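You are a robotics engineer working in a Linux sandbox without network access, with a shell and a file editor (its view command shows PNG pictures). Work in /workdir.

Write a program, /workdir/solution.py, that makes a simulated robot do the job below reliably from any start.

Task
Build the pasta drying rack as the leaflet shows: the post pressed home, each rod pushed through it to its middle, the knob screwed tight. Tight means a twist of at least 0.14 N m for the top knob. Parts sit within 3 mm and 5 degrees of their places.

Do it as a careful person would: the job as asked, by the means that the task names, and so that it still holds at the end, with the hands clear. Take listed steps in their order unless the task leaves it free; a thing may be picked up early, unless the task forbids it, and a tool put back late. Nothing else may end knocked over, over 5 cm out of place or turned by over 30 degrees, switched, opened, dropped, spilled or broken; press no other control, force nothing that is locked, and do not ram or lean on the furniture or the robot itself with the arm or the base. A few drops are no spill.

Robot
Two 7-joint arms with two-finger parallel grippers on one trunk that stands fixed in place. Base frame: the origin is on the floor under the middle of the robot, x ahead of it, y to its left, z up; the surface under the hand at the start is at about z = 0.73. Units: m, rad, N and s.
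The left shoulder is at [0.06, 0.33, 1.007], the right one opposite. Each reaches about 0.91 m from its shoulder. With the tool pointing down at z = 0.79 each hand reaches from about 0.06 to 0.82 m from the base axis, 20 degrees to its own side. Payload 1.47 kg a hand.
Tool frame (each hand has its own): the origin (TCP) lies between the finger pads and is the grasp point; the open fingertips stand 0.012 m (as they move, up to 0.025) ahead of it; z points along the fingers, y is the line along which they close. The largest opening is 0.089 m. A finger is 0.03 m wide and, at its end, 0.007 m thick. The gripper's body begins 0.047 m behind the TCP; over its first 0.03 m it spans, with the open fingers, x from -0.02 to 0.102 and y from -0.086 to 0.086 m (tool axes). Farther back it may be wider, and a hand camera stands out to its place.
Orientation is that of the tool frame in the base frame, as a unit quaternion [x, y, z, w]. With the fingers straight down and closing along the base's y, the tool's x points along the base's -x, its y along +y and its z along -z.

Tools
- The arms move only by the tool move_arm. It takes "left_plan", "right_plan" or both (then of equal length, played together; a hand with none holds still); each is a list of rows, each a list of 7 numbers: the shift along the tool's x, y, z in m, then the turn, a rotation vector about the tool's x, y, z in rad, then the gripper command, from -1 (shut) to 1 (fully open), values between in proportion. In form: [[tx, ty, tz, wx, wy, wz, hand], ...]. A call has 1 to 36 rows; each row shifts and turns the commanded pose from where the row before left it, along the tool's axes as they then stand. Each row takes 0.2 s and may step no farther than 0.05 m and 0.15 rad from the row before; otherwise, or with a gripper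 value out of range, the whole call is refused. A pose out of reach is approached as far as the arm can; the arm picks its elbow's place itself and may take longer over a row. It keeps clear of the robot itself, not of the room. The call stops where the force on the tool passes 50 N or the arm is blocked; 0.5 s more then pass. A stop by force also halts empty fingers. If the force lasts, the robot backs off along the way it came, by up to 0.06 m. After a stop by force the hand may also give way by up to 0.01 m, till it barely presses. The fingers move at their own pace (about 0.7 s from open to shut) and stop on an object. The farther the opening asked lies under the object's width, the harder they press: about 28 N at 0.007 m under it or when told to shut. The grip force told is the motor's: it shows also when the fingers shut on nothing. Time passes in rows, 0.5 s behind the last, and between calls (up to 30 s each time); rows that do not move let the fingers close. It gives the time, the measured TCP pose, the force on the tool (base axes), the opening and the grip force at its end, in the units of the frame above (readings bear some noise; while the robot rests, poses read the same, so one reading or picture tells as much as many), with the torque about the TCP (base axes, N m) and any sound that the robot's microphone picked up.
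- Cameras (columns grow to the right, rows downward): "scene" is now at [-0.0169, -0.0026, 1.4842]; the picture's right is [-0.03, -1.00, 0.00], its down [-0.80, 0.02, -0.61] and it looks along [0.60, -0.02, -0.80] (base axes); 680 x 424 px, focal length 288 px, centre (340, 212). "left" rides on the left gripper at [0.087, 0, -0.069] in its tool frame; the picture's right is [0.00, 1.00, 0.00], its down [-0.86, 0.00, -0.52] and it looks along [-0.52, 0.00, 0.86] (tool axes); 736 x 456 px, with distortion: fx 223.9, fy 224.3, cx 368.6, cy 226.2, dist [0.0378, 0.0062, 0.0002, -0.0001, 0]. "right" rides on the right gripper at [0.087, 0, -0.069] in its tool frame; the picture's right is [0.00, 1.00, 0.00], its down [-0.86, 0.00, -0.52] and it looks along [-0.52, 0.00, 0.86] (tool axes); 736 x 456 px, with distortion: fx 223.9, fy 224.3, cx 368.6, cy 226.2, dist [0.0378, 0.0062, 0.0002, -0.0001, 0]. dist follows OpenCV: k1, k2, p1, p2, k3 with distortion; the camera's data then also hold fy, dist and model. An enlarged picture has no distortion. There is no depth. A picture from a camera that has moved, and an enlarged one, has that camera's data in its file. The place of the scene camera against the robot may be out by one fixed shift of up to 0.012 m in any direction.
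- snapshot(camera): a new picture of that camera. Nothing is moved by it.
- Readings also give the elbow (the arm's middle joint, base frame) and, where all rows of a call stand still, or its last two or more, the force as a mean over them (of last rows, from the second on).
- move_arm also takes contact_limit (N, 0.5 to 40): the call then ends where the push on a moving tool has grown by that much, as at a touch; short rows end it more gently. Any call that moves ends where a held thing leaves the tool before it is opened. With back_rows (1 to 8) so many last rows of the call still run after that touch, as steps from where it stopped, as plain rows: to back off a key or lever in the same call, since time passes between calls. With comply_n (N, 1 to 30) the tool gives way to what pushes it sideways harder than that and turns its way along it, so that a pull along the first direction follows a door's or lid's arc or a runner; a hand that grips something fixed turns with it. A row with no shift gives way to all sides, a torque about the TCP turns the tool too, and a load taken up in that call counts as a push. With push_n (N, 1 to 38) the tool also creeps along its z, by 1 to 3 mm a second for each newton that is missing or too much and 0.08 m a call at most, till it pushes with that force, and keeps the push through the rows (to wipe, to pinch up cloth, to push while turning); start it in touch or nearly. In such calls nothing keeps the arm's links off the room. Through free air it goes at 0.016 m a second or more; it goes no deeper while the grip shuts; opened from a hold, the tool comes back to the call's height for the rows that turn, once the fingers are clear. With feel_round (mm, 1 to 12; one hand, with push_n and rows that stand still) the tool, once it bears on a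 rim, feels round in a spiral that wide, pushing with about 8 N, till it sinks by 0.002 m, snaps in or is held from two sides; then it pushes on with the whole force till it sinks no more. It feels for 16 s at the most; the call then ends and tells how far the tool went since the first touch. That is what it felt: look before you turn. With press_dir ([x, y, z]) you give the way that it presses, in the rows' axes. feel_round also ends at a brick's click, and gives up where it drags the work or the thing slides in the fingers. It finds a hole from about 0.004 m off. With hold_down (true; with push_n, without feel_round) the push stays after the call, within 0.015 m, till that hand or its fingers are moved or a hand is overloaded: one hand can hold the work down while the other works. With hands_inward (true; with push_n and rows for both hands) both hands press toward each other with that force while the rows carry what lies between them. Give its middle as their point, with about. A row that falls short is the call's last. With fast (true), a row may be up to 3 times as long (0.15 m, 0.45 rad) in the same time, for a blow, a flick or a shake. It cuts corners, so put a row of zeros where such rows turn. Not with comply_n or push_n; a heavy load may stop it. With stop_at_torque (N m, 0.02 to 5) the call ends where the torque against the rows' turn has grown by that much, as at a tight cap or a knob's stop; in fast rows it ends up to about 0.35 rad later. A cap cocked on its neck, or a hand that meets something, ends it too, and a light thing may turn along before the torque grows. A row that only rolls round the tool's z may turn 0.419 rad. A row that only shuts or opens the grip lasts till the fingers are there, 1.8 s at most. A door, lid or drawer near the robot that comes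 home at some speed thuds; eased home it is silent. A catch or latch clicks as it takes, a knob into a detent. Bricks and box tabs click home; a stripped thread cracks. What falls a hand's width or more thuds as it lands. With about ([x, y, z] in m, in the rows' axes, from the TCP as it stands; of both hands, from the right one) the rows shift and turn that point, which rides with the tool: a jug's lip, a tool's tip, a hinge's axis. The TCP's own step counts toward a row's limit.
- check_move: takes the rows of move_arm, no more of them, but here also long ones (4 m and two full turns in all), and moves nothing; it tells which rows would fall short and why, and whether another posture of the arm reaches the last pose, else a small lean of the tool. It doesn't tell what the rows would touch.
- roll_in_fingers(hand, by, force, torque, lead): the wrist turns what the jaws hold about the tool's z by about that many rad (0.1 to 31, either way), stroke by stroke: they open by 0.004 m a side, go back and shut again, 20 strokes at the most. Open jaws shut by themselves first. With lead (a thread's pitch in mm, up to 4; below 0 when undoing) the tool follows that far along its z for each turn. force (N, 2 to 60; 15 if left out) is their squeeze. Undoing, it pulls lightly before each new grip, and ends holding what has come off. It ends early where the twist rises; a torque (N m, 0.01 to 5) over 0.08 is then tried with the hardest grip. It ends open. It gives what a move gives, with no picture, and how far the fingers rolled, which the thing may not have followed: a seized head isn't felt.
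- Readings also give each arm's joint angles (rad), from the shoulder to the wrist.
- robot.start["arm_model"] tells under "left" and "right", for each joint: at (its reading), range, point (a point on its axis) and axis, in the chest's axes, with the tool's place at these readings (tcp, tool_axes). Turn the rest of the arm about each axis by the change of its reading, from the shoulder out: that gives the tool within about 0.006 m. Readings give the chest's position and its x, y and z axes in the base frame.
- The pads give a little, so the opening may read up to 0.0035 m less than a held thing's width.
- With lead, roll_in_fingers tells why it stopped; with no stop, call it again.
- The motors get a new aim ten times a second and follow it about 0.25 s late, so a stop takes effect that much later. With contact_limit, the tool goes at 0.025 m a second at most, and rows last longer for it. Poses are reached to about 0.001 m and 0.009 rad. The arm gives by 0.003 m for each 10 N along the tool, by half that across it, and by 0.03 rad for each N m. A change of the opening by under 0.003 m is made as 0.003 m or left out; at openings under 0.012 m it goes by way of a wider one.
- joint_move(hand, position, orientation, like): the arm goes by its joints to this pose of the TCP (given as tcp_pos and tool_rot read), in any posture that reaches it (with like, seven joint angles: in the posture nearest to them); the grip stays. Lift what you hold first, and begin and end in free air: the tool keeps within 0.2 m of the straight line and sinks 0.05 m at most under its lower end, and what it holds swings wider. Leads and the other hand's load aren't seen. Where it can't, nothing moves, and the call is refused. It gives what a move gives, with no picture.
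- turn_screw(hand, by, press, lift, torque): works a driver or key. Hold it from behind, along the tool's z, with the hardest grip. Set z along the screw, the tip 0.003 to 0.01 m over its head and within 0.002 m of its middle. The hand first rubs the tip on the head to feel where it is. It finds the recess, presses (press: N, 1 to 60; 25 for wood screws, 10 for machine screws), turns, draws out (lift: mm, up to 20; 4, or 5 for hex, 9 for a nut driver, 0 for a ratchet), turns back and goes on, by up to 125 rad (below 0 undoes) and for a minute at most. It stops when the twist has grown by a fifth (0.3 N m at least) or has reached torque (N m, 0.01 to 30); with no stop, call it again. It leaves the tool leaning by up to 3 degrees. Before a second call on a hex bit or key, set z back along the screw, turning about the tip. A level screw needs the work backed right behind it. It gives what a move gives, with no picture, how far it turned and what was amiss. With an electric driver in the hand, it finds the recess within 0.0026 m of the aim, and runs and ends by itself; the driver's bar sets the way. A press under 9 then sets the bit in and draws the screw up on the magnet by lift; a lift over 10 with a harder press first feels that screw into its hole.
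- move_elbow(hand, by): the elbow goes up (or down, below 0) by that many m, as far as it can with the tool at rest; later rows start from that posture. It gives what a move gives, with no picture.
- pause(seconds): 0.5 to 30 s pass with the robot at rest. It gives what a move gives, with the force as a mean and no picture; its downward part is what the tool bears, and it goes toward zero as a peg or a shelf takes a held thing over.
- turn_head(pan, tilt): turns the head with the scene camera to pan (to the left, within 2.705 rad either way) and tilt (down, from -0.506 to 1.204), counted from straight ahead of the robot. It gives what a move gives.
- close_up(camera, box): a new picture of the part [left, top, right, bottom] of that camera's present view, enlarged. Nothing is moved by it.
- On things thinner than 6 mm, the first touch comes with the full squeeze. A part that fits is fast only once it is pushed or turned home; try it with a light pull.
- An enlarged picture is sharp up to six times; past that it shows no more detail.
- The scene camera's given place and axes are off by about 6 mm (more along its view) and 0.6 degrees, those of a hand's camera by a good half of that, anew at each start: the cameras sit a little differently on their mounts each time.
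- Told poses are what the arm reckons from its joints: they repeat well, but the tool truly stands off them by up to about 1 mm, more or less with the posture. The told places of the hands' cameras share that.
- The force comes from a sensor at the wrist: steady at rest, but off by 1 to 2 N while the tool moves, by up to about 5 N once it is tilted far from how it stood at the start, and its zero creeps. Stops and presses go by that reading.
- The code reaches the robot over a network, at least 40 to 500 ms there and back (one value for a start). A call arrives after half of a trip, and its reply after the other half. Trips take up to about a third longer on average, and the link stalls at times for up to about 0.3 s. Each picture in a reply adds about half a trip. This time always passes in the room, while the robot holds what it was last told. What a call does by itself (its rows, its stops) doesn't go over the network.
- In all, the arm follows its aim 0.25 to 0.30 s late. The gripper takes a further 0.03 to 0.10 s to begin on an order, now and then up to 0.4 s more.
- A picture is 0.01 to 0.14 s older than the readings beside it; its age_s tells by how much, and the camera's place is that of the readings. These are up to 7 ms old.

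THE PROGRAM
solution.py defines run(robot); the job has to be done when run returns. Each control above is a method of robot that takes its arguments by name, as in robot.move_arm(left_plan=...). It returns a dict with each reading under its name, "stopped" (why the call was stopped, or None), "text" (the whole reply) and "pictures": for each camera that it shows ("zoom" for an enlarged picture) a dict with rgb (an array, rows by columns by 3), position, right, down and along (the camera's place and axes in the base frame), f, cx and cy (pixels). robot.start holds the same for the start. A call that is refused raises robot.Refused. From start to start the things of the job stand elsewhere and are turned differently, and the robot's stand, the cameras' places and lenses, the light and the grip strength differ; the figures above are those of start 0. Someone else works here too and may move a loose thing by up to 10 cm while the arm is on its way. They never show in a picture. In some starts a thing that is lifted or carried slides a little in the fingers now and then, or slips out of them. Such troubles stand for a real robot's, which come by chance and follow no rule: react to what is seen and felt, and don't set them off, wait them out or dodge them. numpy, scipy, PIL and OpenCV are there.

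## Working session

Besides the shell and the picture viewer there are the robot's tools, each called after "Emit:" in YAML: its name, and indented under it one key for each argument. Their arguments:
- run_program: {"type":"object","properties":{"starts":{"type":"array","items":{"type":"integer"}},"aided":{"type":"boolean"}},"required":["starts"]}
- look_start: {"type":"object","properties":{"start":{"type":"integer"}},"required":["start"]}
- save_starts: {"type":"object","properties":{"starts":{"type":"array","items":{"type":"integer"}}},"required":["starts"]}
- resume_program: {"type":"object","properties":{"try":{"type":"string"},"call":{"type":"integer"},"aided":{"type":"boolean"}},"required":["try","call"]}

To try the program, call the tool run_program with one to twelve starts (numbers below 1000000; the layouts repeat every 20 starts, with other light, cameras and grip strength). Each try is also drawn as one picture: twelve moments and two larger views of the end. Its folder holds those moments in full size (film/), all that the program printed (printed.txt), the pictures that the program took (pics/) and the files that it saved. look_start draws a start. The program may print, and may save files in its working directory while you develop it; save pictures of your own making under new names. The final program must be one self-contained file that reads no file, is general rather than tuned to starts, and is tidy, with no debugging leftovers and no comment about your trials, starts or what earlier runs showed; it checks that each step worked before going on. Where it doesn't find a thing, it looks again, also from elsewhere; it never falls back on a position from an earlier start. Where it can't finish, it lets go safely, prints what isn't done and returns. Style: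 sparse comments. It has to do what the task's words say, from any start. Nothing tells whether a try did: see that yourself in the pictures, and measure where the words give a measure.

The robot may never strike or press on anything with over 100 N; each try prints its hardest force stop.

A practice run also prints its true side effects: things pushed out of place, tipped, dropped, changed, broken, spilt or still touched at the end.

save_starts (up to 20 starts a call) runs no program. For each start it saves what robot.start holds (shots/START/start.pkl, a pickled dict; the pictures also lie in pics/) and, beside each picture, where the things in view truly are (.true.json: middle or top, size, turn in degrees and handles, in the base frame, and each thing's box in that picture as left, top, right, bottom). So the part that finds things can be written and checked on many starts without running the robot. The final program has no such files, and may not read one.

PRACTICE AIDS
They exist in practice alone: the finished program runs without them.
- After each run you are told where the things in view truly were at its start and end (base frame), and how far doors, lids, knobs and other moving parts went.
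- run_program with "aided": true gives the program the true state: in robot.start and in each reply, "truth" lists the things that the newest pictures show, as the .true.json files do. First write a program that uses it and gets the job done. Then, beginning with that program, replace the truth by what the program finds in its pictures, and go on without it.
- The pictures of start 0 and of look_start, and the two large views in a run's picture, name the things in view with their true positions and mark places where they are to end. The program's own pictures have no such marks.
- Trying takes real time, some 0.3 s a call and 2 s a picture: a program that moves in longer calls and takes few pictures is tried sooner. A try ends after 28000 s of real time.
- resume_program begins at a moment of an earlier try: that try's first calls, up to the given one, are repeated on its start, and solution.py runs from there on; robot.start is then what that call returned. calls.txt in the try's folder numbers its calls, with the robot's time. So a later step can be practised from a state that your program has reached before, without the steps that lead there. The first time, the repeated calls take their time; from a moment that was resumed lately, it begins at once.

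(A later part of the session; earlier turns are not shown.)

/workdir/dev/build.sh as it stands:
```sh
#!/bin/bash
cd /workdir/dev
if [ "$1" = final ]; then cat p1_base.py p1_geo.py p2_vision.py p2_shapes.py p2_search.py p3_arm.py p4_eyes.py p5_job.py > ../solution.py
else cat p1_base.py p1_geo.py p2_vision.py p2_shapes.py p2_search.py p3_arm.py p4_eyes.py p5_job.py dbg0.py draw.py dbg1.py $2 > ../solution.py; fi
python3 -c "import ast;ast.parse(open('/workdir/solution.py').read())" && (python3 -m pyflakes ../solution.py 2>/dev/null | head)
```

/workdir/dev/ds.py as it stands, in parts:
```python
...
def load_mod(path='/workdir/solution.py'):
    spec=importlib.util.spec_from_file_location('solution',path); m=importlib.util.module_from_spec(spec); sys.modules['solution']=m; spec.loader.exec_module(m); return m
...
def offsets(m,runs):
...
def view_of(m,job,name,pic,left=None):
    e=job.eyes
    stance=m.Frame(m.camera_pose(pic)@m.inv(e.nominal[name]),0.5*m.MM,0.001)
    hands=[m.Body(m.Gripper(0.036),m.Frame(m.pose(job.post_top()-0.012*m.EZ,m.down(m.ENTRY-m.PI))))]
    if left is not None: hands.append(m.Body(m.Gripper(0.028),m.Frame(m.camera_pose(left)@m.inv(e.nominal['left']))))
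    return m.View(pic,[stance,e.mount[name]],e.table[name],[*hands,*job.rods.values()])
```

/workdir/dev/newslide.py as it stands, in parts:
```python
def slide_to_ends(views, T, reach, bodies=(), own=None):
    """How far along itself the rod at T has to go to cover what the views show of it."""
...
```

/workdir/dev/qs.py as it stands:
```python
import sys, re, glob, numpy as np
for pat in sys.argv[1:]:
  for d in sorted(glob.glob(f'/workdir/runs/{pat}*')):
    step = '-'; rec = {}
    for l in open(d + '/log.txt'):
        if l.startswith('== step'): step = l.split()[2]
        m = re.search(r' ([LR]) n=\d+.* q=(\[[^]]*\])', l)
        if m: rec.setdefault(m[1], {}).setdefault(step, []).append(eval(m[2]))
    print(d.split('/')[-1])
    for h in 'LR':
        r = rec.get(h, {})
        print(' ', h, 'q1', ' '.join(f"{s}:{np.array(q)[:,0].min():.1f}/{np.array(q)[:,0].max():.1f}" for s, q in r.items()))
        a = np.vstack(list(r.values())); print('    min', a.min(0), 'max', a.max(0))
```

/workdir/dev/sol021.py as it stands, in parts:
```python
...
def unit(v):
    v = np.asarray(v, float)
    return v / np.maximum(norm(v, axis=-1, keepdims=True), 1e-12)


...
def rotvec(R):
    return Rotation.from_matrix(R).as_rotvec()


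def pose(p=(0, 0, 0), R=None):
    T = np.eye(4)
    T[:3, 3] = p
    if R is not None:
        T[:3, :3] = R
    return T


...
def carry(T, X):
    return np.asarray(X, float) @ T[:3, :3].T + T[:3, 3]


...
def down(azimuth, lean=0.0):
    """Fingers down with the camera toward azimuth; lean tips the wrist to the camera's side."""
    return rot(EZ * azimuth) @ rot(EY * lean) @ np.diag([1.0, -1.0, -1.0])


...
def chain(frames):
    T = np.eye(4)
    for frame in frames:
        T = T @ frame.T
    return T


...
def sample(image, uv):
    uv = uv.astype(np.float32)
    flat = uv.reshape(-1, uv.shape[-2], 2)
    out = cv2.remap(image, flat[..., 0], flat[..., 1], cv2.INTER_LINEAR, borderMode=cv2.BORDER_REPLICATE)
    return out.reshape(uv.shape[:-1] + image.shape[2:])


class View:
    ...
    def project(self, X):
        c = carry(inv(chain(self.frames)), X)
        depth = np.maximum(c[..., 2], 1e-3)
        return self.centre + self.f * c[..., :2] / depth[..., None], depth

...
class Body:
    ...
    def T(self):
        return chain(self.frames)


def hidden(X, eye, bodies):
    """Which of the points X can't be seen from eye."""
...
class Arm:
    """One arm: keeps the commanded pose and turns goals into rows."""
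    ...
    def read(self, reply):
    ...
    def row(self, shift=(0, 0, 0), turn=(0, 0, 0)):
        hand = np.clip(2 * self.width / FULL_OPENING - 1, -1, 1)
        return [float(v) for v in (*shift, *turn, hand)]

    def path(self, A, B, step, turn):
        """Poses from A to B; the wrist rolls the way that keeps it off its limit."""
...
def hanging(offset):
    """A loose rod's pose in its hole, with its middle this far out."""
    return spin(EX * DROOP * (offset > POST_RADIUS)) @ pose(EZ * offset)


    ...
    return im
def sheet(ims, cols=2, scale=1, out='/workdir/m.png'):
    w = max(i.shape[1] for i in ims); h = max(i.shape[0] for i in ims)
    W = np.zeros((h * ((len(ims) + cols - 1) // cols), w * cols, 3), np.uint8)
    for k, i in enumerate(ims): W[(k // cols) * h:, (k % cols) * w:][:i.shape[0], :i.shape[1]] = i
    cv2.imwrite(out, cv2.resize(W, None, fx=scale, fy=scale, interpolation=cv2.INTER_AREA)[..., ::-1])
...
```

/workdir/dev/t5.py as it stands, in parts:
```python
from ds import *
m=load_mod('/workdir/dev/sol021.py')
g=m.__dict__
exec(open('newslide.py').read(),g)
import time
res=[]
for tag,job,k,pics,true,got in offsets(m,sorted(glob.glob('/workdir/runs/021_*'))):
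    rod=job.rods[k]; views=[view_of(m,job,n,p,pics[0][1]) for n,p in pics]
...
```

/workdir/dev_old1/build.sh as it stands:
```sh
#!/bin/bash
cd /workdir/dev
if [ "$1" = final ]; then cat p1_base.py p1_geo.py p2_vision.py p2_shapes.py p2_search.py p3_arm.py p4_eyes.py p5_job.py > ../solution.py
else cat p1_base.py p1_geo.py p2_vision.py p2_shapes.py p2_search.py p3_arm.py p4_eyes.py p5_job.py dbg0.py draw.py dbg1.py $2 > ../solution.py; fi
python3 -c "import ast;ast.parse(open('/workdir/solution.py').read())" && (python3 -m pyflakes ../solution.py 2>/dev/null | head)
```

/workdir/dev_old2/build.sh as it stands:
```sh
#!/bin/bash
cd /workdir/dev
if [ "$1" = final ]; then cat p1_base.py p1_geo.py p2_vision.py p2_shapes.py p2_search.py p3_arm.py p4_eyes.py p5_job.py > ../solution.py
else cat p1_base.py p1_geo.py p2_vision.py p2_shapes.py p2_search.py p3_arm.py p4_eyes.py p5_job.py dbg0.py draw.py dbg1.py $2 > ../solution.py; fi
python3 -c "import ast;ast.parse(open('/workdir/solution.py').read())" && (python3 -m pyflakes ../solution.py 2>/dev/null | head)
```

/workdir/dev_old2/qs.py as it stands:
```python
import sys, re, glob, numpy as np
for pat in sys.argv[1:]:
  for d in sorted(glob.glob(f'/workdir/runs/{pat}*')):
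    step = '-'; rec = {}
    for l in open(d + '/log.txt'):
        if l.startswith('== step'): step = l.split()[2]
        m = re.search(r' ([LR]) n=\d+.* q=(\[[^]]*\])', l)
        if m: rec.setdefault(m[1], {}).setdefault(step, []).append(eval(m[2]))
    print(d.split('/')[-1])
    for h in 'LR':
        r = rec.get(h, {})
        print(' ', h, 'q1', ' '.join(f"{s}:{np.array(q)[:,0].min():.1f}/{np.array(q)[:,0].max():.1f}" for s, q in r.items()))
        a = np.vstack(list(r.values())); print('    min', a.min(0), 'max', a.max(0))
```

```bash
cd /workdir/dev && cat > t6.py <<'E'
from ds import *
m=load_mod('/workdir/dev/sol021.py')
g=m.__dict__
exec(open('newslide.py').read(),g)
rows=[];out=[]
for i,(tag,job,k,pics,true,got) in enumerate(offsets(m,sorted(glob.glob('/workdir/runs/021_*'))[:5])):
    rod=job.rods[k]; v=view_of(m,job,*pics[0],pics[0][1]); rod.frames[2].T=m.hanging(true)
    s=m.slide_to_ends([v],rod.T,0.06,job.built,rod)
    out.append((k,round(true*1000),round(s*1000)))
    if abs(s)>0.003 and len(rows)<40 and i%2:
        eye=m.chain(v.frames)[:3,3]
        X=m.carry(rod.T,np.outer(np.arange(-200,201)*m.MM*1,m.EZ)); a=m.unit(np.cross(X-eye,rod.T[:3,2]))
        uv,_=v.project(X[None]+a[None]*(np.arange(-14,15)*m.MM)[:,None,None])
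        hid=m.hidden(X+0.006*m.unit(eye-X),eye,[b for b in (*job.built,*v.clutter) if b is not rod])
        rows.append(np.hstack([m.sample(v.rgb,uv.clip(-9,9999)),m.sample(v.maps['pale'],uv.clip(-9,9999))[...,None].repeat(3,2)*255])); rows.append(np.tile(np.r_[hid,hid][None,:,None]*np.array([255,0,0]),(3,1,1)))
print(out)
cv2.imwrite('/workdir/m.png',cv2.resize(np.vstack(rows)[:,:,::-1].astype(np.uint8),None,fx=1.5,fy=1.2))
E
python3 t6.py
```

```text
[(0, 124, 0), (0, 4, -1), (0, 0, -1), (1, 123, 0), (1, 1, 0), (1, 1, 0), (1, -1, 0), (2, 123, -1), (2, 0, 11), (3, 125, 0), (3, 3, 14), (3, 0, 16), (4, 121, -1), (4, 1, 25), (5, 124, 0), (5, 3, 31), (5, 0, 32), (6, 122, 0), (6, 0, 37), (7, 124, 0), (7, 3, 41), (7, -1, 44), (0, 123, 0), (0, 1, -1), (1, 111, 0), (1, 2, -1), (1, 0, 0), (2, 125, -1), (2, 4, 0), (2, -1, 9), (3, 125, 0), (3, 3, 13), (3, 0, 16), (4, 124, -1), (4, 2, 24), (4, 0, 22), (5, 125, 0), (5, 3, 29), (5, 1, 31), (6, 125, -2), (6, 3, 37), (6, -1, 38), (7, 124, 0), (7, 2, 40), (7, -1, 42), (8, 123, 1), (8, 2, 47), (8, 0, 48), (0, 124, -1), (0, 0, -1), (1, 125, -2), (1, 3, 0), (1, 0, 0), (2, 124, -2), (2, 1, 9), (3, 124, -1), (3, 3, 17), (3, -1, 17), (4, 123, -2), (4, 0, 23), (5, 122, 0), (5, -2, 33), (5, -2, 32), (6, 123, -2), (6, -1, 36), (7, 125, 0), (7, 2, 42), (7, 0, 43), (8, 124, 0), (8, 0, 48), (8, 1, 50), (0, 124, -1), (0, 2, -1), (0, 0, -1), (1, 124, -1), (1, 2, 0), (1, 0, 0), (2, 113, 0), (2, -5, 14), (2, 1, 8), (3, 123, -1), (3, 2, 16), (4, 124, -1), (4, 1, 23), (5, 123, 0), (5, 2, 31), (6, 123, 0), (6, 1, 37), (6, 1, 38), (6, 2, 37), (6, 2, 36), (6, 1, 37), (7, 124, -2), (7, 1, 44), (8, 122, 0), (8, 0, 48), (8, 0, 51), (0, 126, 0), (0, 4, -1), (0, 1, -2), (1, 126, -1), (1, 2, 0), (2, 126, -1), (2, 3, 0), (2, 1, 0), (3, 123, 0), (3, -1, 16), (3,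 1, 15), (4, 125, -1), (4, 3, 24), (4, 0, 25), (5, 126, -1), (5, 2, 32), (5, 0, 32), (6, 127, 0), (6, -4, 43), (6, 0, 38), (7, 127, -2), (7, 4, 42), (7, 1, 42), (8, 125, 4), (8, 3, 47), (8, 0, 49)]
```

View /workdir/m.png

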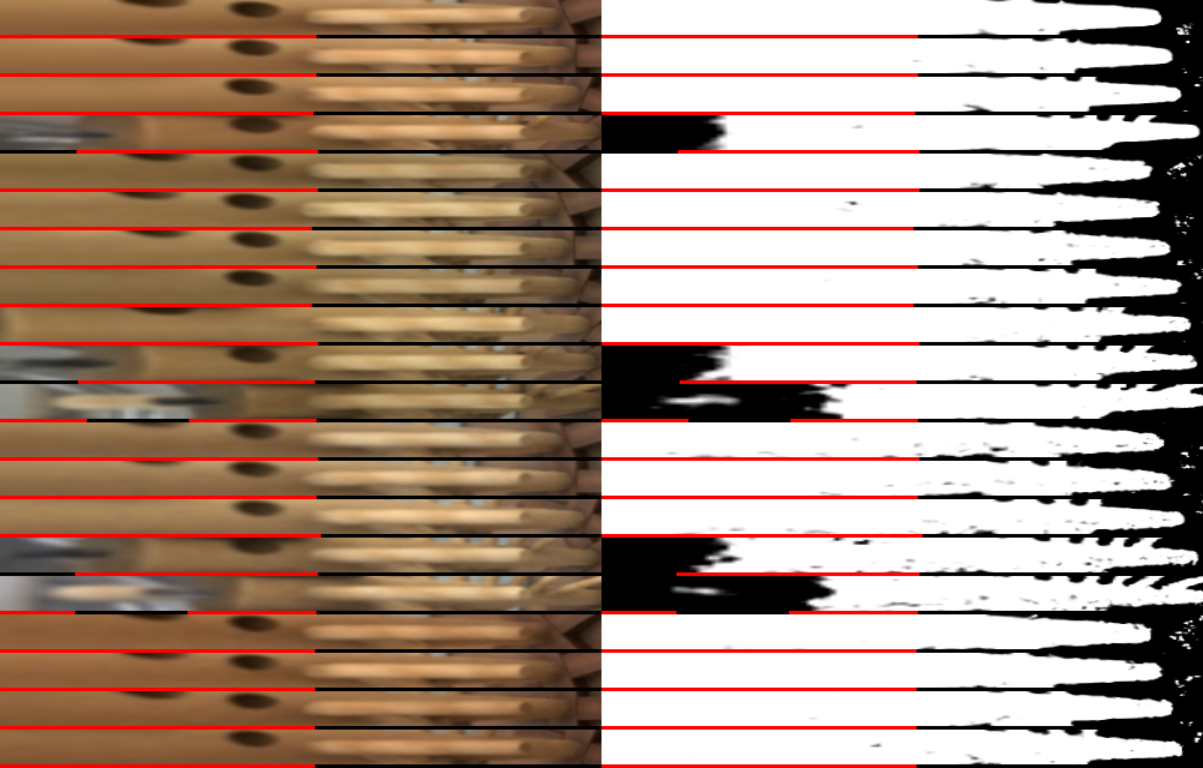

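```bash
cd /workdir && sed -n '272,320p' runs/021_start2/log.txt | grep -v "pic\| d0" | cut -c1-150
```

```text
#204 t=350.7  L n=10  p=[0.5777, 0.1414, 0.8838] F=[0.02, -0.33, 0.37] T=[0.01, -0.02, -0.01] op=0.0285/0.1 q=[1.0, 0.4, -0.9, 1.9, 0.7, 1.0, 1.5] ey=
#205 t=352.0  L n=1  p=[0.5777, 0.1415, 0.8838] F=[0.0, -0.11, 0.27] T=[0.02, -0.02, 0.05] op=0.0115/28.0 q=[1.0, 0.4, -0.9, 1.9, 0.7, 1.0, 1.5] ey=0.
#206 t=354.1  L n=7  p=[0.578, 0.1411, 0.89] F=[-0.06, -0.29, -0.05] T=[0.1, -0.01, -0.01] op=0.0115/27.3 q=[1.1, 0.4, -0.9, 1.9, 0.6, 1.0, 1.5] ey=0.
#207 t=359.0  L n=21 contact_limit=3 p=[0.5814, 0.0977, 0.8905] F=[0.29, -0.46, 0.18] T=[0.11, 0.05, 0.0] op=0.0115/27.9 q=[1.1, 0.5, -0.8, 1.8, 0.7, 
#208 t=364.0  L n=21 contact_limit=3 p=[0.5848, 0.0531, 0.8903] F=[0.03, -0.39, 0.14] T=[0.11, 0.0, 0.05] op=0.0115/27.6 q=[1.1, 0.5, -0.8, 1.7, 0.7, 
#209 t=368.1  L n=17 contact_limit=3 p=[0.5874, 0.0193, 0.8903] F=[0.41, -0.36, 0.04] T=[0.12, 0.0, 0.06] op=0.0115/28.1 q=[1.1, 0.6, -0.8, 1.6, 0.7, 
#210 t=369.2  L n=1  p=[0.5874, 0.0193, 0.8902] F=[0.09, -0.3, 0.34] T=[0.05, -0.02, -0.01] op=0.0285/0.0 q=[1.1, 0.6, -0.7, 1.6, 0.7, 1.0, 1.7] ey=0.
#211 t=371.6  L n=8  p=[0.5819, 0.0902, 0.9701] F=[-0.2, -0.5, 0.3] T=[0.08, -0.04, 0.0] op=0.0285/0.0 q=[1.1, 0.4, -0.9, 1.7, 0.5, 1.2, 1.7] ey=0.22 
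  rod offset 0 [ 0.28 -0.17  1.54 -0.06  0.13 -0.  ] at [ 0.598  -0.107   0.8821] rack [ 598.17 -108.84  729.78    0.14    0.18  174.64] true [0.598, 
#214 t=375.1  L n=10  p=[0.5872, 0.0204, 0.8903] F=[-0.05, -0.67, 0.39] T=[0.07, 0.0, -0.01] op=0.0285/0.1 q=[1.1, 0.6, -0.8, 1.6, 0.7, 1.1, 1.7] ey=0
#215 t=376.2  L n=1  p=[0.5873, 0.0205, 0.8903] F=[0.23, -0.5, 0.5] T=[0.08, -0.01, 0.04] op=0.0115/28.0 q=[1.1, 0.6, -0.8, 1.6, 0.7, 1.1, 1.7] ey=0.1
#216 t=377.7  L n=4 contact_limit=3 p=[0.5873, 0.0205, 0.8903] F=[0.55, -0.42, 0.49] T=[0.07, -0.01, 0.06] op=0.0115/27.7 q=[1.1, 0.6, -0.8, 1.6, 0.7,
#217 t=378.8  L n=1  p=[0.5875, 0.0203, 0.8903] F=[0.1, -0.32, 0.39] T=[0.04, 0.0, 0.0] op=0.0285/0.0 q=[1.1, 0.6, -0.8, 1.6, 0.7, 1.1, 1.7] ey=0.17 
#218 t=381.1  L n=8  p=[0.5818, 0.0907, 0.9698] F=[0.0, -0.5, 0.4] T=[0.08, 0.0, -0.02] op=0.0285/0.1 q=[1.1, 0.4, -0.9, 1.7, 0.5, 1.2, 1.7] ey=0.22 
  rod offset 0 [ 0.29 -0.17  1.65 -0.03  0.12 -0.  ] at [ 0.5978 -0.1068  0.882 ] rack [ 598.02 -108.59  729.64    0.11    0.13  174.63] true [0.598, 
#221 t=384.8  L n=10  p=[0.5875, 0.0206, 0.8897] F=[0.02, -0.64, 0.26] T=[0.06, 0.0, -0.01] op=0.0285/0.0 q=[1.1, 0.6, -0.8, 1.6, 0.7, 1.0, 1.7] ey=0.
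#222 t=385.9  L n=1  p=[0.5875, 0.0206, 0.8897] F=[0.06, -0.43, 0.29] T=[0.08, 0.0, 0.0] op=0.0115/27.7 q=[1.1, 0.6, -0.8, 1.6, 0.7, 1.0, 1.7] ey=0.17
#223 t=387.4  L n=4 contact_limit=3 p=[0.5875, 0.0206, 0.8897] F=[0.05, -0.41, 0.3] T=[0.07, -0.01, 0.0] op=0.0115/28.0 q=[1.1, 0.6, -0.8, 1.6, 0.7, 1
#224 t=388.4  L n=1  p=[0.5875, 0.0206, 0.8897] F=[0.04, -0.43, 0.3] T=[0.07, 0.01, -0.01] op=0.0285/0.2 q=[1.1, 0.6, -0.8, 1.6, 0.7, 1.0, 1.7] ey=0.1
#225 t=390.8  L n=8  p=[0.5818, 0.091, 0.9698] F=[-0.2, -0.4, 0.1] T=[0.06, -0.04, -0.02] op=0.0285/0.0 q=[1.1, 0.4, -0.9, 1.7, 0.6, 1.2, 1.7] ey=0.22
  rod offset 0 [ 0.28 -0.16  1.58 -0.05 -0.02  0.  ] at [ 0.5978 -0.1068  0.8819] rack [ 598.03 -108.58  729.56    0.12    0.13  174.62] true [0.598, 
#228 t=394.4  L n=10  p=[0.5874, 0.0209, 0.89] F=[-0.18, -0.45, 0.08] T=[0.06, -0.04, 0.0] op=0.0285/0.1 q=[1.1, 0.6, -0.8, 1.6, 0.7, 1.0, 1.7] ey=0.1
#229 t=395.4  L n=1  p=[0.5875, 0.021, 0.8899] F=[-0.25, -0.38, 0.16] T=[0.07, -0.04, 0.0] op=0.0115/27.5 q=[1.1, 0.6, -0.8, 1.6, 0.7, 1.0, 1.7] ey=0.
#230 t=397.0  L n=4 contact_limit=3 p=[0.5875, 0.021, 0.8899] F=[-0.18, -0.37, 0.17] T=[0.07, -0.05, 0.01] op=0.0115/28.0 q=[1.1, 0.6, -0.8, 1.6, 0.7,
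#231 t=398.1  L n=1  p=[0.5875, 0.021, 0.8899] F=[-0.25, -0.37, 0.13] T=[0.05, -0.05, 0.0] op=0.0285/0.0 q=[1.1, 0.6, -0.8, 1.6, 0.7, 1.0, 1.7] ey=0.1
#232 t=400.4  L n=8  p=[0.5823, 0.0909, 0.9705] F=[-0.2, -0.2, 0.4] T=[0.04, -0.04, 0.0] op=0.0285/0.1 q=[1.1, 0.4, -0.9, 1.7, 0.6, 1.2, 1.7] ey=0.22 
  rod offset 0 [ 0.28 -0.16  1.76 -0.08  0.07 -0.  ] at [ 0.5978 -0.1068  0.8819] rack [ 598.08 -108.72  729.54    0.08    0.13  174.63] true [0.598, 
#235 t=403.9  L n=10  p=[0.5877, 0.0204, 0.8898] F=[0.01, -0.7, 0.41] T=[0.05, -0.04, -0.01] op=0.0285/0.1 q=[1.1, 0.6, -0.8, 1.6, 0.7, 1.0, 1.7] ey=0
#236 t=405.2  L n=1  p=[0.5877, 0.0205, 0.8899] F=[-0.05, -0.35, 0.42] T=[0.04, 0.0, -0.01] op=0.0115/27.6 q=[1.1, 0.6, -0.8, 1.6, 0.7, 1.0, 1.7] ey=0
#237 t=406.7  L n=4 contact_limit=3 p=[0.5874, 0.0195, 0.8899] F=[0.12, -0.19, 0.48] T=[0.07, 0.01, 0.02] op=0.0115/27.9 q=[1.1, 0.6, -0.8, 1.6, 0.7, 
#238 t=407.9  L n=1  p=[0.5874, 0.0195, 0.8899] F=[-0.02, -0.35, 0.46] T=[0.07, 0.0, -0.02] op=0.0285/0.1 q=[1.1, 0.6, -0.8, 1.6, 0.7, 1.0, 1.7] ey=0.
#239 t=410.2  L n=8  p=[0.5824, 0.0901, 0.9704] F=[0.0, -0.5, 0.4] T=[0.1, -0.01, -0.01] op=0.0285/0.1 q=[1.1, 0.4, -0.9, 1.7, 0.6, 1.2, 1.7] ey=0.22 
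  rod offset 0 [ 0.3  -0.19  0.73 -0.05 -0.02  0.  ] at [ 0.5978 -0.1079  0.8819] rack [ 598.03 -108.75  729.56    0.09    0.11  174.63] true [0.598, 
```

```bash
cd /workdir && grep "all rods" runs/021_*/log.txt | sed 's/runs.021_//; s/.log.txt: *all rods//' | cut -c1-130; python3 dev/qs.py 021; grep -c joint_move runs/021_*/log.txt | tr '\n' ' '
```

```text
start1 [-0.6 -1.4 -2.1 -0.5 -0.4  0.1 -0.8 -1.6  0.8] [0.76 0.88 0.86 0.8  0.89 0.89 0.91 0.84 0.76]
start11 [ 0.6 -1.1 -0.4 -1.  -1.  -1.7 -1.6 -0.8  1. ] [0.86 0.81 0.84 0.89 0.91 0.91 0.82 0.8  0.84]
start11 [-0.2  6.7  0.3 -1.  -1.1 -1.9 -1.9 -1.3  0.8] [0.85 0.75 0.85 0.84 0.92 0.88 0.81 0.85 0.84]
start11 [-0.5 -0.5  0.8 -1.  -1.2 -2.6 -2.1 -3.1  0.2] [0.81 0.76 0.78 0.87 0.81 0.81 0.88 0.79 0.87]
start11 [ 1.8  1.8  1.2 -0.3 -0.6 -1.6 -1.9 -0.4 -1.5] [0.87 0.88 0.91 0.92 0.89 0.86 0.88 0.82 0.84]
start14 [-2.  -0.7 -0.  -0.1  0.4  0.   0.1  0.5  0.3] [0.66 0.88 0.88 0.88 0.89 0.83 0.79 0.85 0.88]
start14 [-1.8 -1.5 -0.7 -0.3  0.3 -0.  -0.2  0.6  1.2] [0.71 0.87 0.86 0.86 0.89 0.82 0.8  0.79 0.86]
start15 [-1.1  0.3 -0.9 21.5 -1.3 -0.9 -0.9 -0.1 -0.3] [0.75 0.82 0.88 0.76 0.92 0.9  0.77 0.85 0.87]
start15 [-1.5  0.3 -0.7 22.  -0.9 -0.5 -0.5  0.3 -0. ] [0.7  0.86 0.85 0.75 0.89 0.91 0.84 0.83 0.88]
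start15 [-1.2  0.2 -0.8 21.6 -0.7 -0.4 -0.  -0.1 -2.2] [0.73 0.86 0.85 0.66 0.91 0.9  0.84 0.83 0.85]
start15 [-0.9  0.9 -0.9 21.7 -0.7 -0.2  0.9  0.1 -2.1] [0.72 0.89 0.86 0.81 0.9  0.91 0.8  0.82 0.86]
start15 [-1.1  0.8 -1.  22.2 -0.7 -0.1  0.8  0.2 -0.2] [0.73 0.84 0.85 0.8  0.91 0.9  0.82 0.8  0.88]
start2 [-0.9 -1.9 -0.3  0.2 -1.4  0.  -2.  -0.   1.2] [0.88 0.79 0.86 0.81 0.89 0.84 0.75 0.79 0.78]
start2 [ 0.1 -1.5 -0.   0.1 -1.5  0.1 -1.7 -1.1  0.9] [0.88 0.85 0.84 0.81 0.88 0.82 0.76 0.82 0.82]
start4 [ 0.1 -1.3 -1.5 -2.2 -1.1 -0.7 -1.2 -0.   0. ] [0.8  0.83 0.86 0.79 0.92 0.75 0.78 0.79 0.78]
start4 [-0.3 -1.5 -1.4 -2.3 -1.2 -0.5 -0.7  0.8  2. ] [0.67 0.85 0.82 0.86 0.91 0.79 0.79 0.78 0.78]
start4 [-0.4 -1.6 -1.7  4.2 -1.1 -0.5 -0.3  0.9  1.9] [0.65 0.87 0.83 0.76 0.9  0.79 0.78 0.82 0.77]
start4 [-0.4 -1.8 -1.5  3.8 -1.2 -0.3 -0.2  1.4  2.8] [0.66 0.82 0.85 0.78 0.9  0.8  0.8  0.78 0.76]
start4 [-0.4 -1.8 -1.3  4.6 -1.1 -0.2 -0.4  1.4  3.5] [0.66 0.88 0.85 0.72 0.88 0.81 0.8  0.77 0.81]
start4 [-0.4 -1.9 -1.5  4.7 -1.2 -0.3 -0.4  1.2  3.5] [0.66 0.88 0.87 0.8  0.86 0.77 0.82 0.77 0.81]
start5 [-1.3  0.1 -0.6 -1.  -1.4 -0.2  0.1 -1.1  0.5] [0.68 0.85 0.83 0.89 0.9  0.75 0.78 0.88 0.84]
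start9 [-0.1 -0.7 -1.2 -1.8 -0.7 -0.4  0.1  0.2  1.3] [0.88 0.84 0.83 0.87 0.92 0.84 0.85 0.85 0.9 ]
start9 [ 0.  -0.6 20.7 -2.2 -0.9 -0.4  0.1  0.3  1.7] [0.9  0.82 0.68 0.85 0.93 0.87 0.82 0.81 0.91]
021_start0
  L q1 0:-0.1/1.6 1:0.8/0.8 2:2.3/2.3 3:0.9/0.9 4:0.9/1.4 5:0.9/1.7 6:2.1/2.8 7:2.1/2.8 8:2.1/2.8 9:2.3/2.8 10:2.3/2.8 11:2.3/2.7 12:0.8/2.6
    min [-0.1 -1.3 -2.7  1.  -1.   0.3 -2.2] max [2.8 0.9 0.2 2.5 0.8 1.9 2.4]
  R q1 0:-0.7/2.8 1:0.8/2.6 2:1.0/2.3 3:0.6/0.8 4:0.9/0.9 5:0.9/0.9 6:0.9/0.9 7:0.9/0.9 8:0.9/0.9 9:0.9/0.9 10:0.9/0.9 11:0.8/0.9 12:0.8/0.9
    min [-0.7 -1.9 -2.2  1.2 -1.1  0.3 -1.7] max [2.8 1.1 1.2 2.3 0.2 1.6 2.3]
021_start1
  L q1 0:0.1/1.1 2:1.2/1.2 3:0.9/0.9 4:0.8/1.3 5:0.8/2.2 6:0.8/2.1 7:0.8/1.9 8:0.9/1.8 9:0.9/1.7 10:0.9/1.6 11:0.6/1.7 12:0.7/1.6 13:0.8/1.1 15:0.8/0.8
    min [ 0.1 -1.3 -2.1  1.6 -1.1  0.4 -2.3] max [2.2 0.5 0.1 2.9 0.6 1.7 2.3]
  R q1 0:-0.2/2.2 1:1.0/2.8 2:0.8/2.2 3:0.6/0.8 4:0.9/0.9 5:0.9/1.0 6:0.9/1.0 7:0.9/0.9 8:0.9/0.9 9:0.9/0.9 10:0.9/0.9 11:0.8/1.0 12:0.9/1.0 13:0.8/0.9 15:0.7/1.9
    min [-0.2 -2.  -2.7  1.3 -1.6 -0.2 -3.1] max [ 2.8  1.1 -0.1  2.8  0.9  2.2  2.2]
021_start11
  L q1 0:-0.1/1.6 2:1.8/1.8 3:0.9/0.9 4:1.0/1.5 5:1.1/2.2 6:2.3/2.6 7:2.3/2.7 8:2.4/2.7 9:2.4/2.6 10:2.4/2.6 11:2.3/2.6 12:2.3/2.5 13:0.8/2.4 15:0.7/1.1 16:0.7/1.1
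    min [-0.1 -0.8 -2.7  1.1 -0.6  0.3 -2.2] max [2.7 0.8 0.1 2.7 0.7 2.  2.3]
  R q1 0:-0.9/2.6 1:1.5/2.4 2:0.8/2.1 3:0.8/1.2 4:0.8/0.8 5:0.8/0.8 6:0.8/0.8 7:0.8/0.8 8:0.8/0.8 9:0.7/0.8 10:0.7/0.7 11:0.7/0.7 12:0.7/0.7 13:0.6/0.8 15:0.3/1.5 16:-0.1/1.1
    min [-0.9 -1.2 -2.2  1.4 -1.3  0.4 -2.8] max [2.6 1.1 1.5 2.8 1.5 1.8 2.5]
021_start14
  L q1 0:-0.2/1.6 2:1.8/1.8 3:0.9/0.9 4:1.0/1.5 5:1.1/2.0 6:2.1/2.6 7:2.3/2.6 8:2.4/2.7 9:2.3/2.6 10:2.2/2.6 11:2.4/2.6 12:2.4/2.5 13:0.8/2.4 15:0.8/1.1 16:0.8/0.9
    min [-0.2 -0.8 -2.7  1.4 -0.6  0.3 -2.2] max [2.7 0.8 0.  2.7 0.8 1.6 2.3]
  R q1 0:-0.8/2.7 1:1.3/2.6 2:1.0/2.2 3:0.6/0.9 4:0.9/0.9 5:0.9/1.0 6:1.0/1.0 7:0.9/1.0 8:0.9/1.0 9:0.9/0.9 10:0.9/1.0 11:1.0/1.0 12:0.9/1.0 13:0.8/0.9 15:0.3/1.8 16:-0.0/0.8
    min [-0.8 -1.9 -2.1  1.2 -1.1  0.2 -1.6] max [2.7 1.1 1.4 2.5 0.4 1.7 2.4]
021_start15
  L q1 0:0.2/1.6 2:1.9/1.9 3:0.9/0.9 4:1.0/1.5 5:1.1/2.0 6:1.6/2.6 7:1.3/2.4 8:1.3/2.3 9:1.2/2.2 10:1.3/2.1 11:1.3/2.1 12:1.4/2.0 13:0.8/1.7
    min [ 0.2 -1.3 -2.3  1.4 -1.1  0.3 -2.2] max [2.6 0.8 0.1 2.7 0.7 1.9 2.4]
  R q1 0:-0.8/2.7 1:0.5/0.9 2:0.4/1.1 3:0.8/1.1 4:0.8/0.8 5:0.8/0.8 6:0.8/0.8 7:0.8/0.8 8:0.8/0.8 9:0.8/0.8 10:0.7/0.8 11:0.7/0.7 12:0.7/0.7 13:0.6/1.1
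    min [-0.8 -0.8 -2.3  1.1 -0.8  0.4 -2.8] max [2.7 1.2 1.3 2.4 2.1 2.2 2.4]
021_start19
  L q1 0:0.3/1.6 2:1.8/1.8 3:0.9/0.9 4:0.9/1.8 5:2.2/2.6 6:2.2/2.7 7:2.2/2.7 8:2.3/2.6 9:2.3/2.6
    min [ 0.3 -0.8 -2.5  1.4 -0.6  0.4 -2.2] max [ 2.7  0.9 -0.1  2.6  0.7  1.7  2.2]
  R q1 0:-0.5/2.9 1:0.5/2.7 2:0.3/1.2 3:-0.0/0.8 4:0.9/0.9 5:0.9/0.9 6:0.9/0.9 7:0.9/0.9 8:0.9/0.9 9:0.7/0.9
    min [-0.5 -1.1 -2.3  1.1 -1.1  0.6 -2.8] max [2.9 1.1 1.2 2.4 2.1 1.9 2.3]
021_start2
  L q1 0:-0.2/1.6 2:1.4/1.4 3:0.9/0.9 4:-0.3/1.4 5:0.7/1.3 6:-0.4/1.2 7:-0.2/0.3 8:0.0/0.4 9:0.2/0.6 10:0.3/1.0 11:-0.2/1.2 12:-0.1/1.2 13:0.2/0.8 15:1.0/1.2 16:0.8/1.0
    min [-0.4 -1.  -1.1 -0.1 -0.7  0.1 -2.1] max [1.6 1.2 0.7 2.5 1.2 2.2 2.4]
  R q1 0:-0.7/2.7 1:0.3/0.7 2:0.1/2.4 3:0.6/0.9 4:0.8/1.0 5:0.9/1.0 6:0.9/1.0 7:1.0/1.0 8:0.9/1.0 9:0.9/1.0 10:0.9/1.0 11:1.0/1.0 12:0.9/1.0 13:0.9/1.0 15:1.2/2.9 16:0.8/3.1
    min [-0.7 -1.8 -2.2  0.7 -1.   0.4 -1.7] max [3.1 1.1 1.2 2.3 0.7 2.1 2.3]
021_start3
  L q1 0:0.3/1.6 2:1.7/1.7 3:0.9/0.9 4:1.0/1.4 5:1.1/1.6 6:1.2/2.4 7:1.2/2.3 8:0.7/2.2 9:0.9/1.2 10:1.1/2.1 11:1.1/2.0 12:0.6/2.3
    min [ 0.3 -1.3 -2.5  1.4 -1.   0.3 -2.2] max [2.4 0.9 0.  2.8 0.7 1.7 2.2]
  R q1 0:-0.9/2.7 1:0.5/0.9 2:0.4/1.8 3:0.6/0.8 4:0.8/0.8 5:0.8/0.8 6:0.8/0.8 7:0.8/0.8 8:0.6/0.8 9:0.8/0.8 10:0.8/0.8 11:0.8/0.8 12:0.6/0.8
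    min [-0.9 -1.8 -2.   1.4 -0.8  0.1 -1.6] max [2.7 1.  1.4 2.6 0.6 1.5 2.5]
021_start4
  L q1 0:-1.0/1.7 2:1.6/1.6 3:1.0/1.0 4:0.9/1.5 5:0.9/1.6 6:0.9/1.6 7:0.9/2.0 8:0.9/1.9 9:2.1/3.0 10:1.7/3.0 11:1.6/3.0 12:1.6/3.0 13:0.8/2.7 15:0.9/1.2 16:0.8/1.0
    min [-1.  -0.9 -2.7  1.2 -0.9  0.2 -2.1] max [3.  0.9 0.6 2.3 1.1 1.6 2.6]
  R q1 0:-1.9/2.9 1:1.5/2.3 2:0.9/2.1 3:0.5/0.8 4:0.8/0.8 5:0.8/0.8 6:0.8/0.8 7:0.7/0.8 8:0.7/0.7 9:0.7/0.7 10:0.7/0.7 11:0.7/0.7 12:0.7/0.7 13:0.6/0.8 15:0.9/1.5 16:0.6/1.1
    min [-1.9 -1.8 -2.3  1.1 -1.1  0.3 -1.7] max [2.9 1.1 2.2 2.5 0.2 1.8 2.5]
021_start5
  L q1 0:-0.1/1.6 1:0.8/0.8 2:1.5/1.5 3:0.9/0.9 4:0.8/1.3 5:0.9/1.5 6:0.8/1.9 7:0.9/1.8 8:2.2/2.9 9:2.1/2.9 10:2.2/2.9 11:2.2/2.8 12:2.1/2.9 13:0.8/2.6 15:0.8/0.8
    min [-0.1 -0.8 -2.7  1.3 -0.6  0.2 -2.1] max [2.9 1.  0.5 2.4 1.1 1.6 2.5]
  R q1 0:-0.8/2.7 1:0.8/2.5 2:0.9/2.2 3:0.6/0.8 4:0.9/0.9 5:0.9/0.9 6:0.9/0.9 7:0.8/0.9 8:0.9/0.9 9:0.9/0.9 10:0.8/0.9 11:0.8/0.9 12:0.8/0.8 13:0.7/0.8 15:0.8/3.1
    min [-0.8 -1.9 -2.2  0.5 -1.6  0.4 -1.7] max [3.1 1.  1.2 2.5 0.5 2.1 2.4]
021_start8
  L q1 0:-0.1/1.6 2:0.8/0.8
    min [-0.1 -0.8 -0.8  1.4 -0.5  0.4 -2.2] max [1.6 0.9 0.1 2.2 0.6 1.5 1.9]
  R q1 0:-0.7/2.8 1:0.4/0.7 2:-2.4/3.0
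    min [-2.4 -1.2 -2.1  0.3 -1.   0.5 -2.9] max [3.  1.1 2.3 2.4 0.6 2.1 2.3]
021_start9
  L q1 0:0.0/1.7 2:1.9/1.9 3:0.9/0.9 4:1.0/1.3 5:1.1/1.4 6:1.2/1.6 7:1.2/2.5 8:1.2/2.3 9:1.2/2.2 10:1.2/2.1 11:0.8/2.0 12:1.1/2.1 13:0.8/1.3 15:0.7/1.0 16:0.7/1.1
    min [ 0.  -1.2 -2.1  1.1 -1.   0.2 -2.1] max [2.5 0.8 0.1 2.7 0.7 2.  2.6]
  R q1 0:-0.9/2.5 1:1.0/2.2 2:0.8/2.2 3:0.6/0.8 4:0.7/0.7 5:0.7/0.7 6:0.7/0.8 7:0.7/0.8 8:0.7/0.7 9:0.7/0.7 10:0.7/0.8 11:0.7/0.8 12:0.6/0.7 13:0.6/0.8 15:0.2/1.0 16:-0.1/0.9
    min [-0.9 -1.8 -2.2  1.6 -1.2  0.3 -1.7] max [2.5 0.7 1.5 2.7 0.3 1.7 2.3]
runs/021_start0/log.txt:13 runs/021_start1/log.txt:8 runs/021_start11/log.txt:11 runs/021_start14/log.txt:8 runs/021_start15/log.txt:11 runs/021_start19/log.txt:8 runs/021_start2/log.txt:16 runs/021_start3/log.txt:14 runs/021_start4/log.txt:12 runs/021_start5/log.txt:13 runs/021_start8/log.txt:17 runs/021_start9/log.txt:11 
```

```bash
cd /workdir && cat > dev/x3.py <<'E'
def run(robot):
    import time
    a = Arm(robot, 'right')
    def rows(poses):
        out, A = [], a.aim
        for T in poses:
            s = inv(A) @ T; out.append(a.row(s[:3, 3], rotvec(s[:3, :3]))); A = T
        return out
    for goal in (pose((0.6, -0.4, 0.8), down(0)), pose((0.95, -0.4, 0.8), down(0)), pose((0.43, 0.17, 1.03), down(0)), pose((0.3, -0.3, 0.8), down(3.0)), pose((0.1, -0.1, 0.9), down(0))):
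        for step, turn in ((0.04, 0.14), (0.2, 0.7), (1, 3)):
            t = time.time()
            r = robot.check_move(right_plan=rows(a.path(a.aim, goal, step, turn)))
            print(round(time.time() - t, 2), {k: v for k, v in r.items() if k not in ('pictures',) and 'left_' not in k and 'right_' not in k})
    print(list(r))
    print(robot.start['arm_model']['right'])
E
dev/build.sh dev x3.py
```

```text
(no output)
```

Emit:
run_program:
  starts: [0]

```text
start 0: the program ran to its end; ended at 6 s after 15 calls; force stops 0; side effects: none; picture: runs/022_start0/film.png
truly, at the start (base frame, m): lower rack foot middle [0.62, -0.104, 0.745], turned -96.0 degrees; notched cross foot middle [0.637, -0.467, 0.751], turned 111.0 degrees; drying rod middle [0.59, 0.364, 0.754], turned 0.0 degrees; drying rod middle [0.59, 0.334, 0.754], turned 0.0 degrees; drying rod middle [0.59, 0.304, 0.754], turned 0.0 degrees; drying rod middle [0.59, 0.274, 0.754], turned 0.0 degrees; drying rod middle [0.59, 0.244, 0.754], turned 0.0 degrees; drying rod middle [0.59, 0.214, 0.754], turned 0.0 degrees; drying rod middle [0.59, 0.186, 0.754], turned 0.0 degrees; drying rod middle [0.59, 0.154, 0.754], turned 0.0 degrees; drying rod middle [0.59, 0.124, 0.754], turned 0.0 degrees; drilled post middle [0.608, -0.307, 0.762], turned -90.0 degrees; top knob middle [0.426, -0.388, 0.75], turned 50.0 degrees; rod board middle [0.59, 0.245, 0.741], turned -90.0 degrees; post board middle [0.605, -0.345, 0.744], turned -90.0 degrees
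truly, at the end (base frame, m): lower rack foot middle [0.62, -0.104, 0.745], turned -96.0 degrees; notched cross foot middle [0.637, -0.467, 0.751], turned 111.0 degrees; drying rod middle [0.59, 0.364, 0.754], turned 0.0 degrees; drying rod middle [0.59, 0.334, 0.754], turned 0.0 degrees; drying rod middle [0.59, 0.304, 0.754], turned 0.0 degrees; drying rod middle [0.59, 0.274, 0.754], turned 0.0 degrees; drying rod middle [0.59, 0.244, 0.754], turned 0.0 degrees; drying rod middle [0.59, 0.214, 0.754], turned 0.0 degrees; drying rod middle [0.59, 0.186, 0.754], turned 0.0 degrees; drying rod middle [0.59, 0.154, 0.754], turned 0.0 degrees; drying rod middle [0.59, 0.124, 0.754], turned 0.0 degrees; drilled post middle [0.608, -0.307, 0.762], turned -90.0 degrees; top knob middle [0.426, -0.388, 0.75], turned 50.0 degrees; rod board middle [0.59, 0.245, 0.741], turned -90.0 degrees; post board middle [0.605, -0.345, 0.744], turned -90.0 degrees
22 rad; no clear posture reaches the last pose from here; it does with the tool turned by [0.524, 0.0, 0.0] rad about the base axes)'}
0.7 {'stopped': None, 'text': 'right hand would fall short: row 4, 5 (row 4: the arm would meet the other arm; short by 0.005 m and 0.052 rad; no clear posture reaches the last pose from here; it does with the tool turned by [0.524, 0.0, 0.0] rad about the base axes)', 'right hand would fall short': 'row 4, 5 (row 4: the arm would meet the other arm; short by 0.005 m and 0.052 rad; no clear posture reaches the last pose from here; it does with the tool turned by [0.524, 0.0, 0.0] rad about the base axes)'}
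0.76 {'stopped': None, 'text': 'right hand would fall short: row 2 (row 2: the arm would meet the other arm; short by 0.066 m and 0.681 rad; no clear posture reaches the last pose from here; it does with the tool turned by [0.524, 0.0, 0.0] rad about the base axes)', 'right hand would fall short': 'row 2 (row 2: the arm would meet the other arm; short by 0.066 m and 0.681 rad; no clear posture reaches the last pose from here; it does with the tool turned by [0.524, 0.0, 0.0] rad about the base axes)'}
0.35 {'stopped': None, 'text': 'every row is in reach', 'every row is in reach': ''}
0.36 {'stopped': None, 'text': 'every row is in reach', 'every row is in reach': ''}
0.34 {'stopped': None, 'text': 'every row is in reach', 'every row is in reach': ''}
0.37 {'stopped': None, 'text': 'every row is in reach', 'every row is in reach': ''}
0.64 {'stopped': None, 'text': 'every row is in reach', 'every row is in reach': ''}
0.37 {'stopped': None, 'text': 'every row is in reach', 'every row is in reach': ''}
['stopped', 'text', 'every row is in reach', 'pictures']
{'at': [0.97913, -0.18867, -0.45937, 1.95145, -0.0843, 1.35944, -2.59583], 'range': [[-3.05433, 3.05433], [-2.02458, 2.05949], [-3.05433, 3.05433], [-0.05236, 3.15905], [-3.05433, 3.05433], [-1.65806, 3.10669], [-3.05433, 3.05433]], 'point': [[0.06, -0.33, 0.0], [0.06, -0.33, 0.0], [0.0293, -0.3756, 0.2878], [0.0744, -0.3502, 0.2966], [0.3781, -0.174, 0.3006], [0.3781, -0.174, 0.3006], [0.4432, -0.1345, 0.2037]], 'axis': [[0.0, 0.0, 1.0], [-0.83, 0.5578, 0.0], [-0.1046, -0.1557, 0.9822], [-0.501, 0.8614, 0.0832], [0.8365, 0.5067, -0.2089], [-0.518, 0.8554, 0.0009], [0.0003, 0.0012, -1.0]], 'slides': [False, False, False, False, False, False, False], 'tcp': [0.4432, -0.1343, 0.0539], 'tool_axes': [[-1.0, 0.0013, -0.0003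], [0.0013, 1.0, 0.0012], [0.0003, 0.0012, -1.0]]}
```

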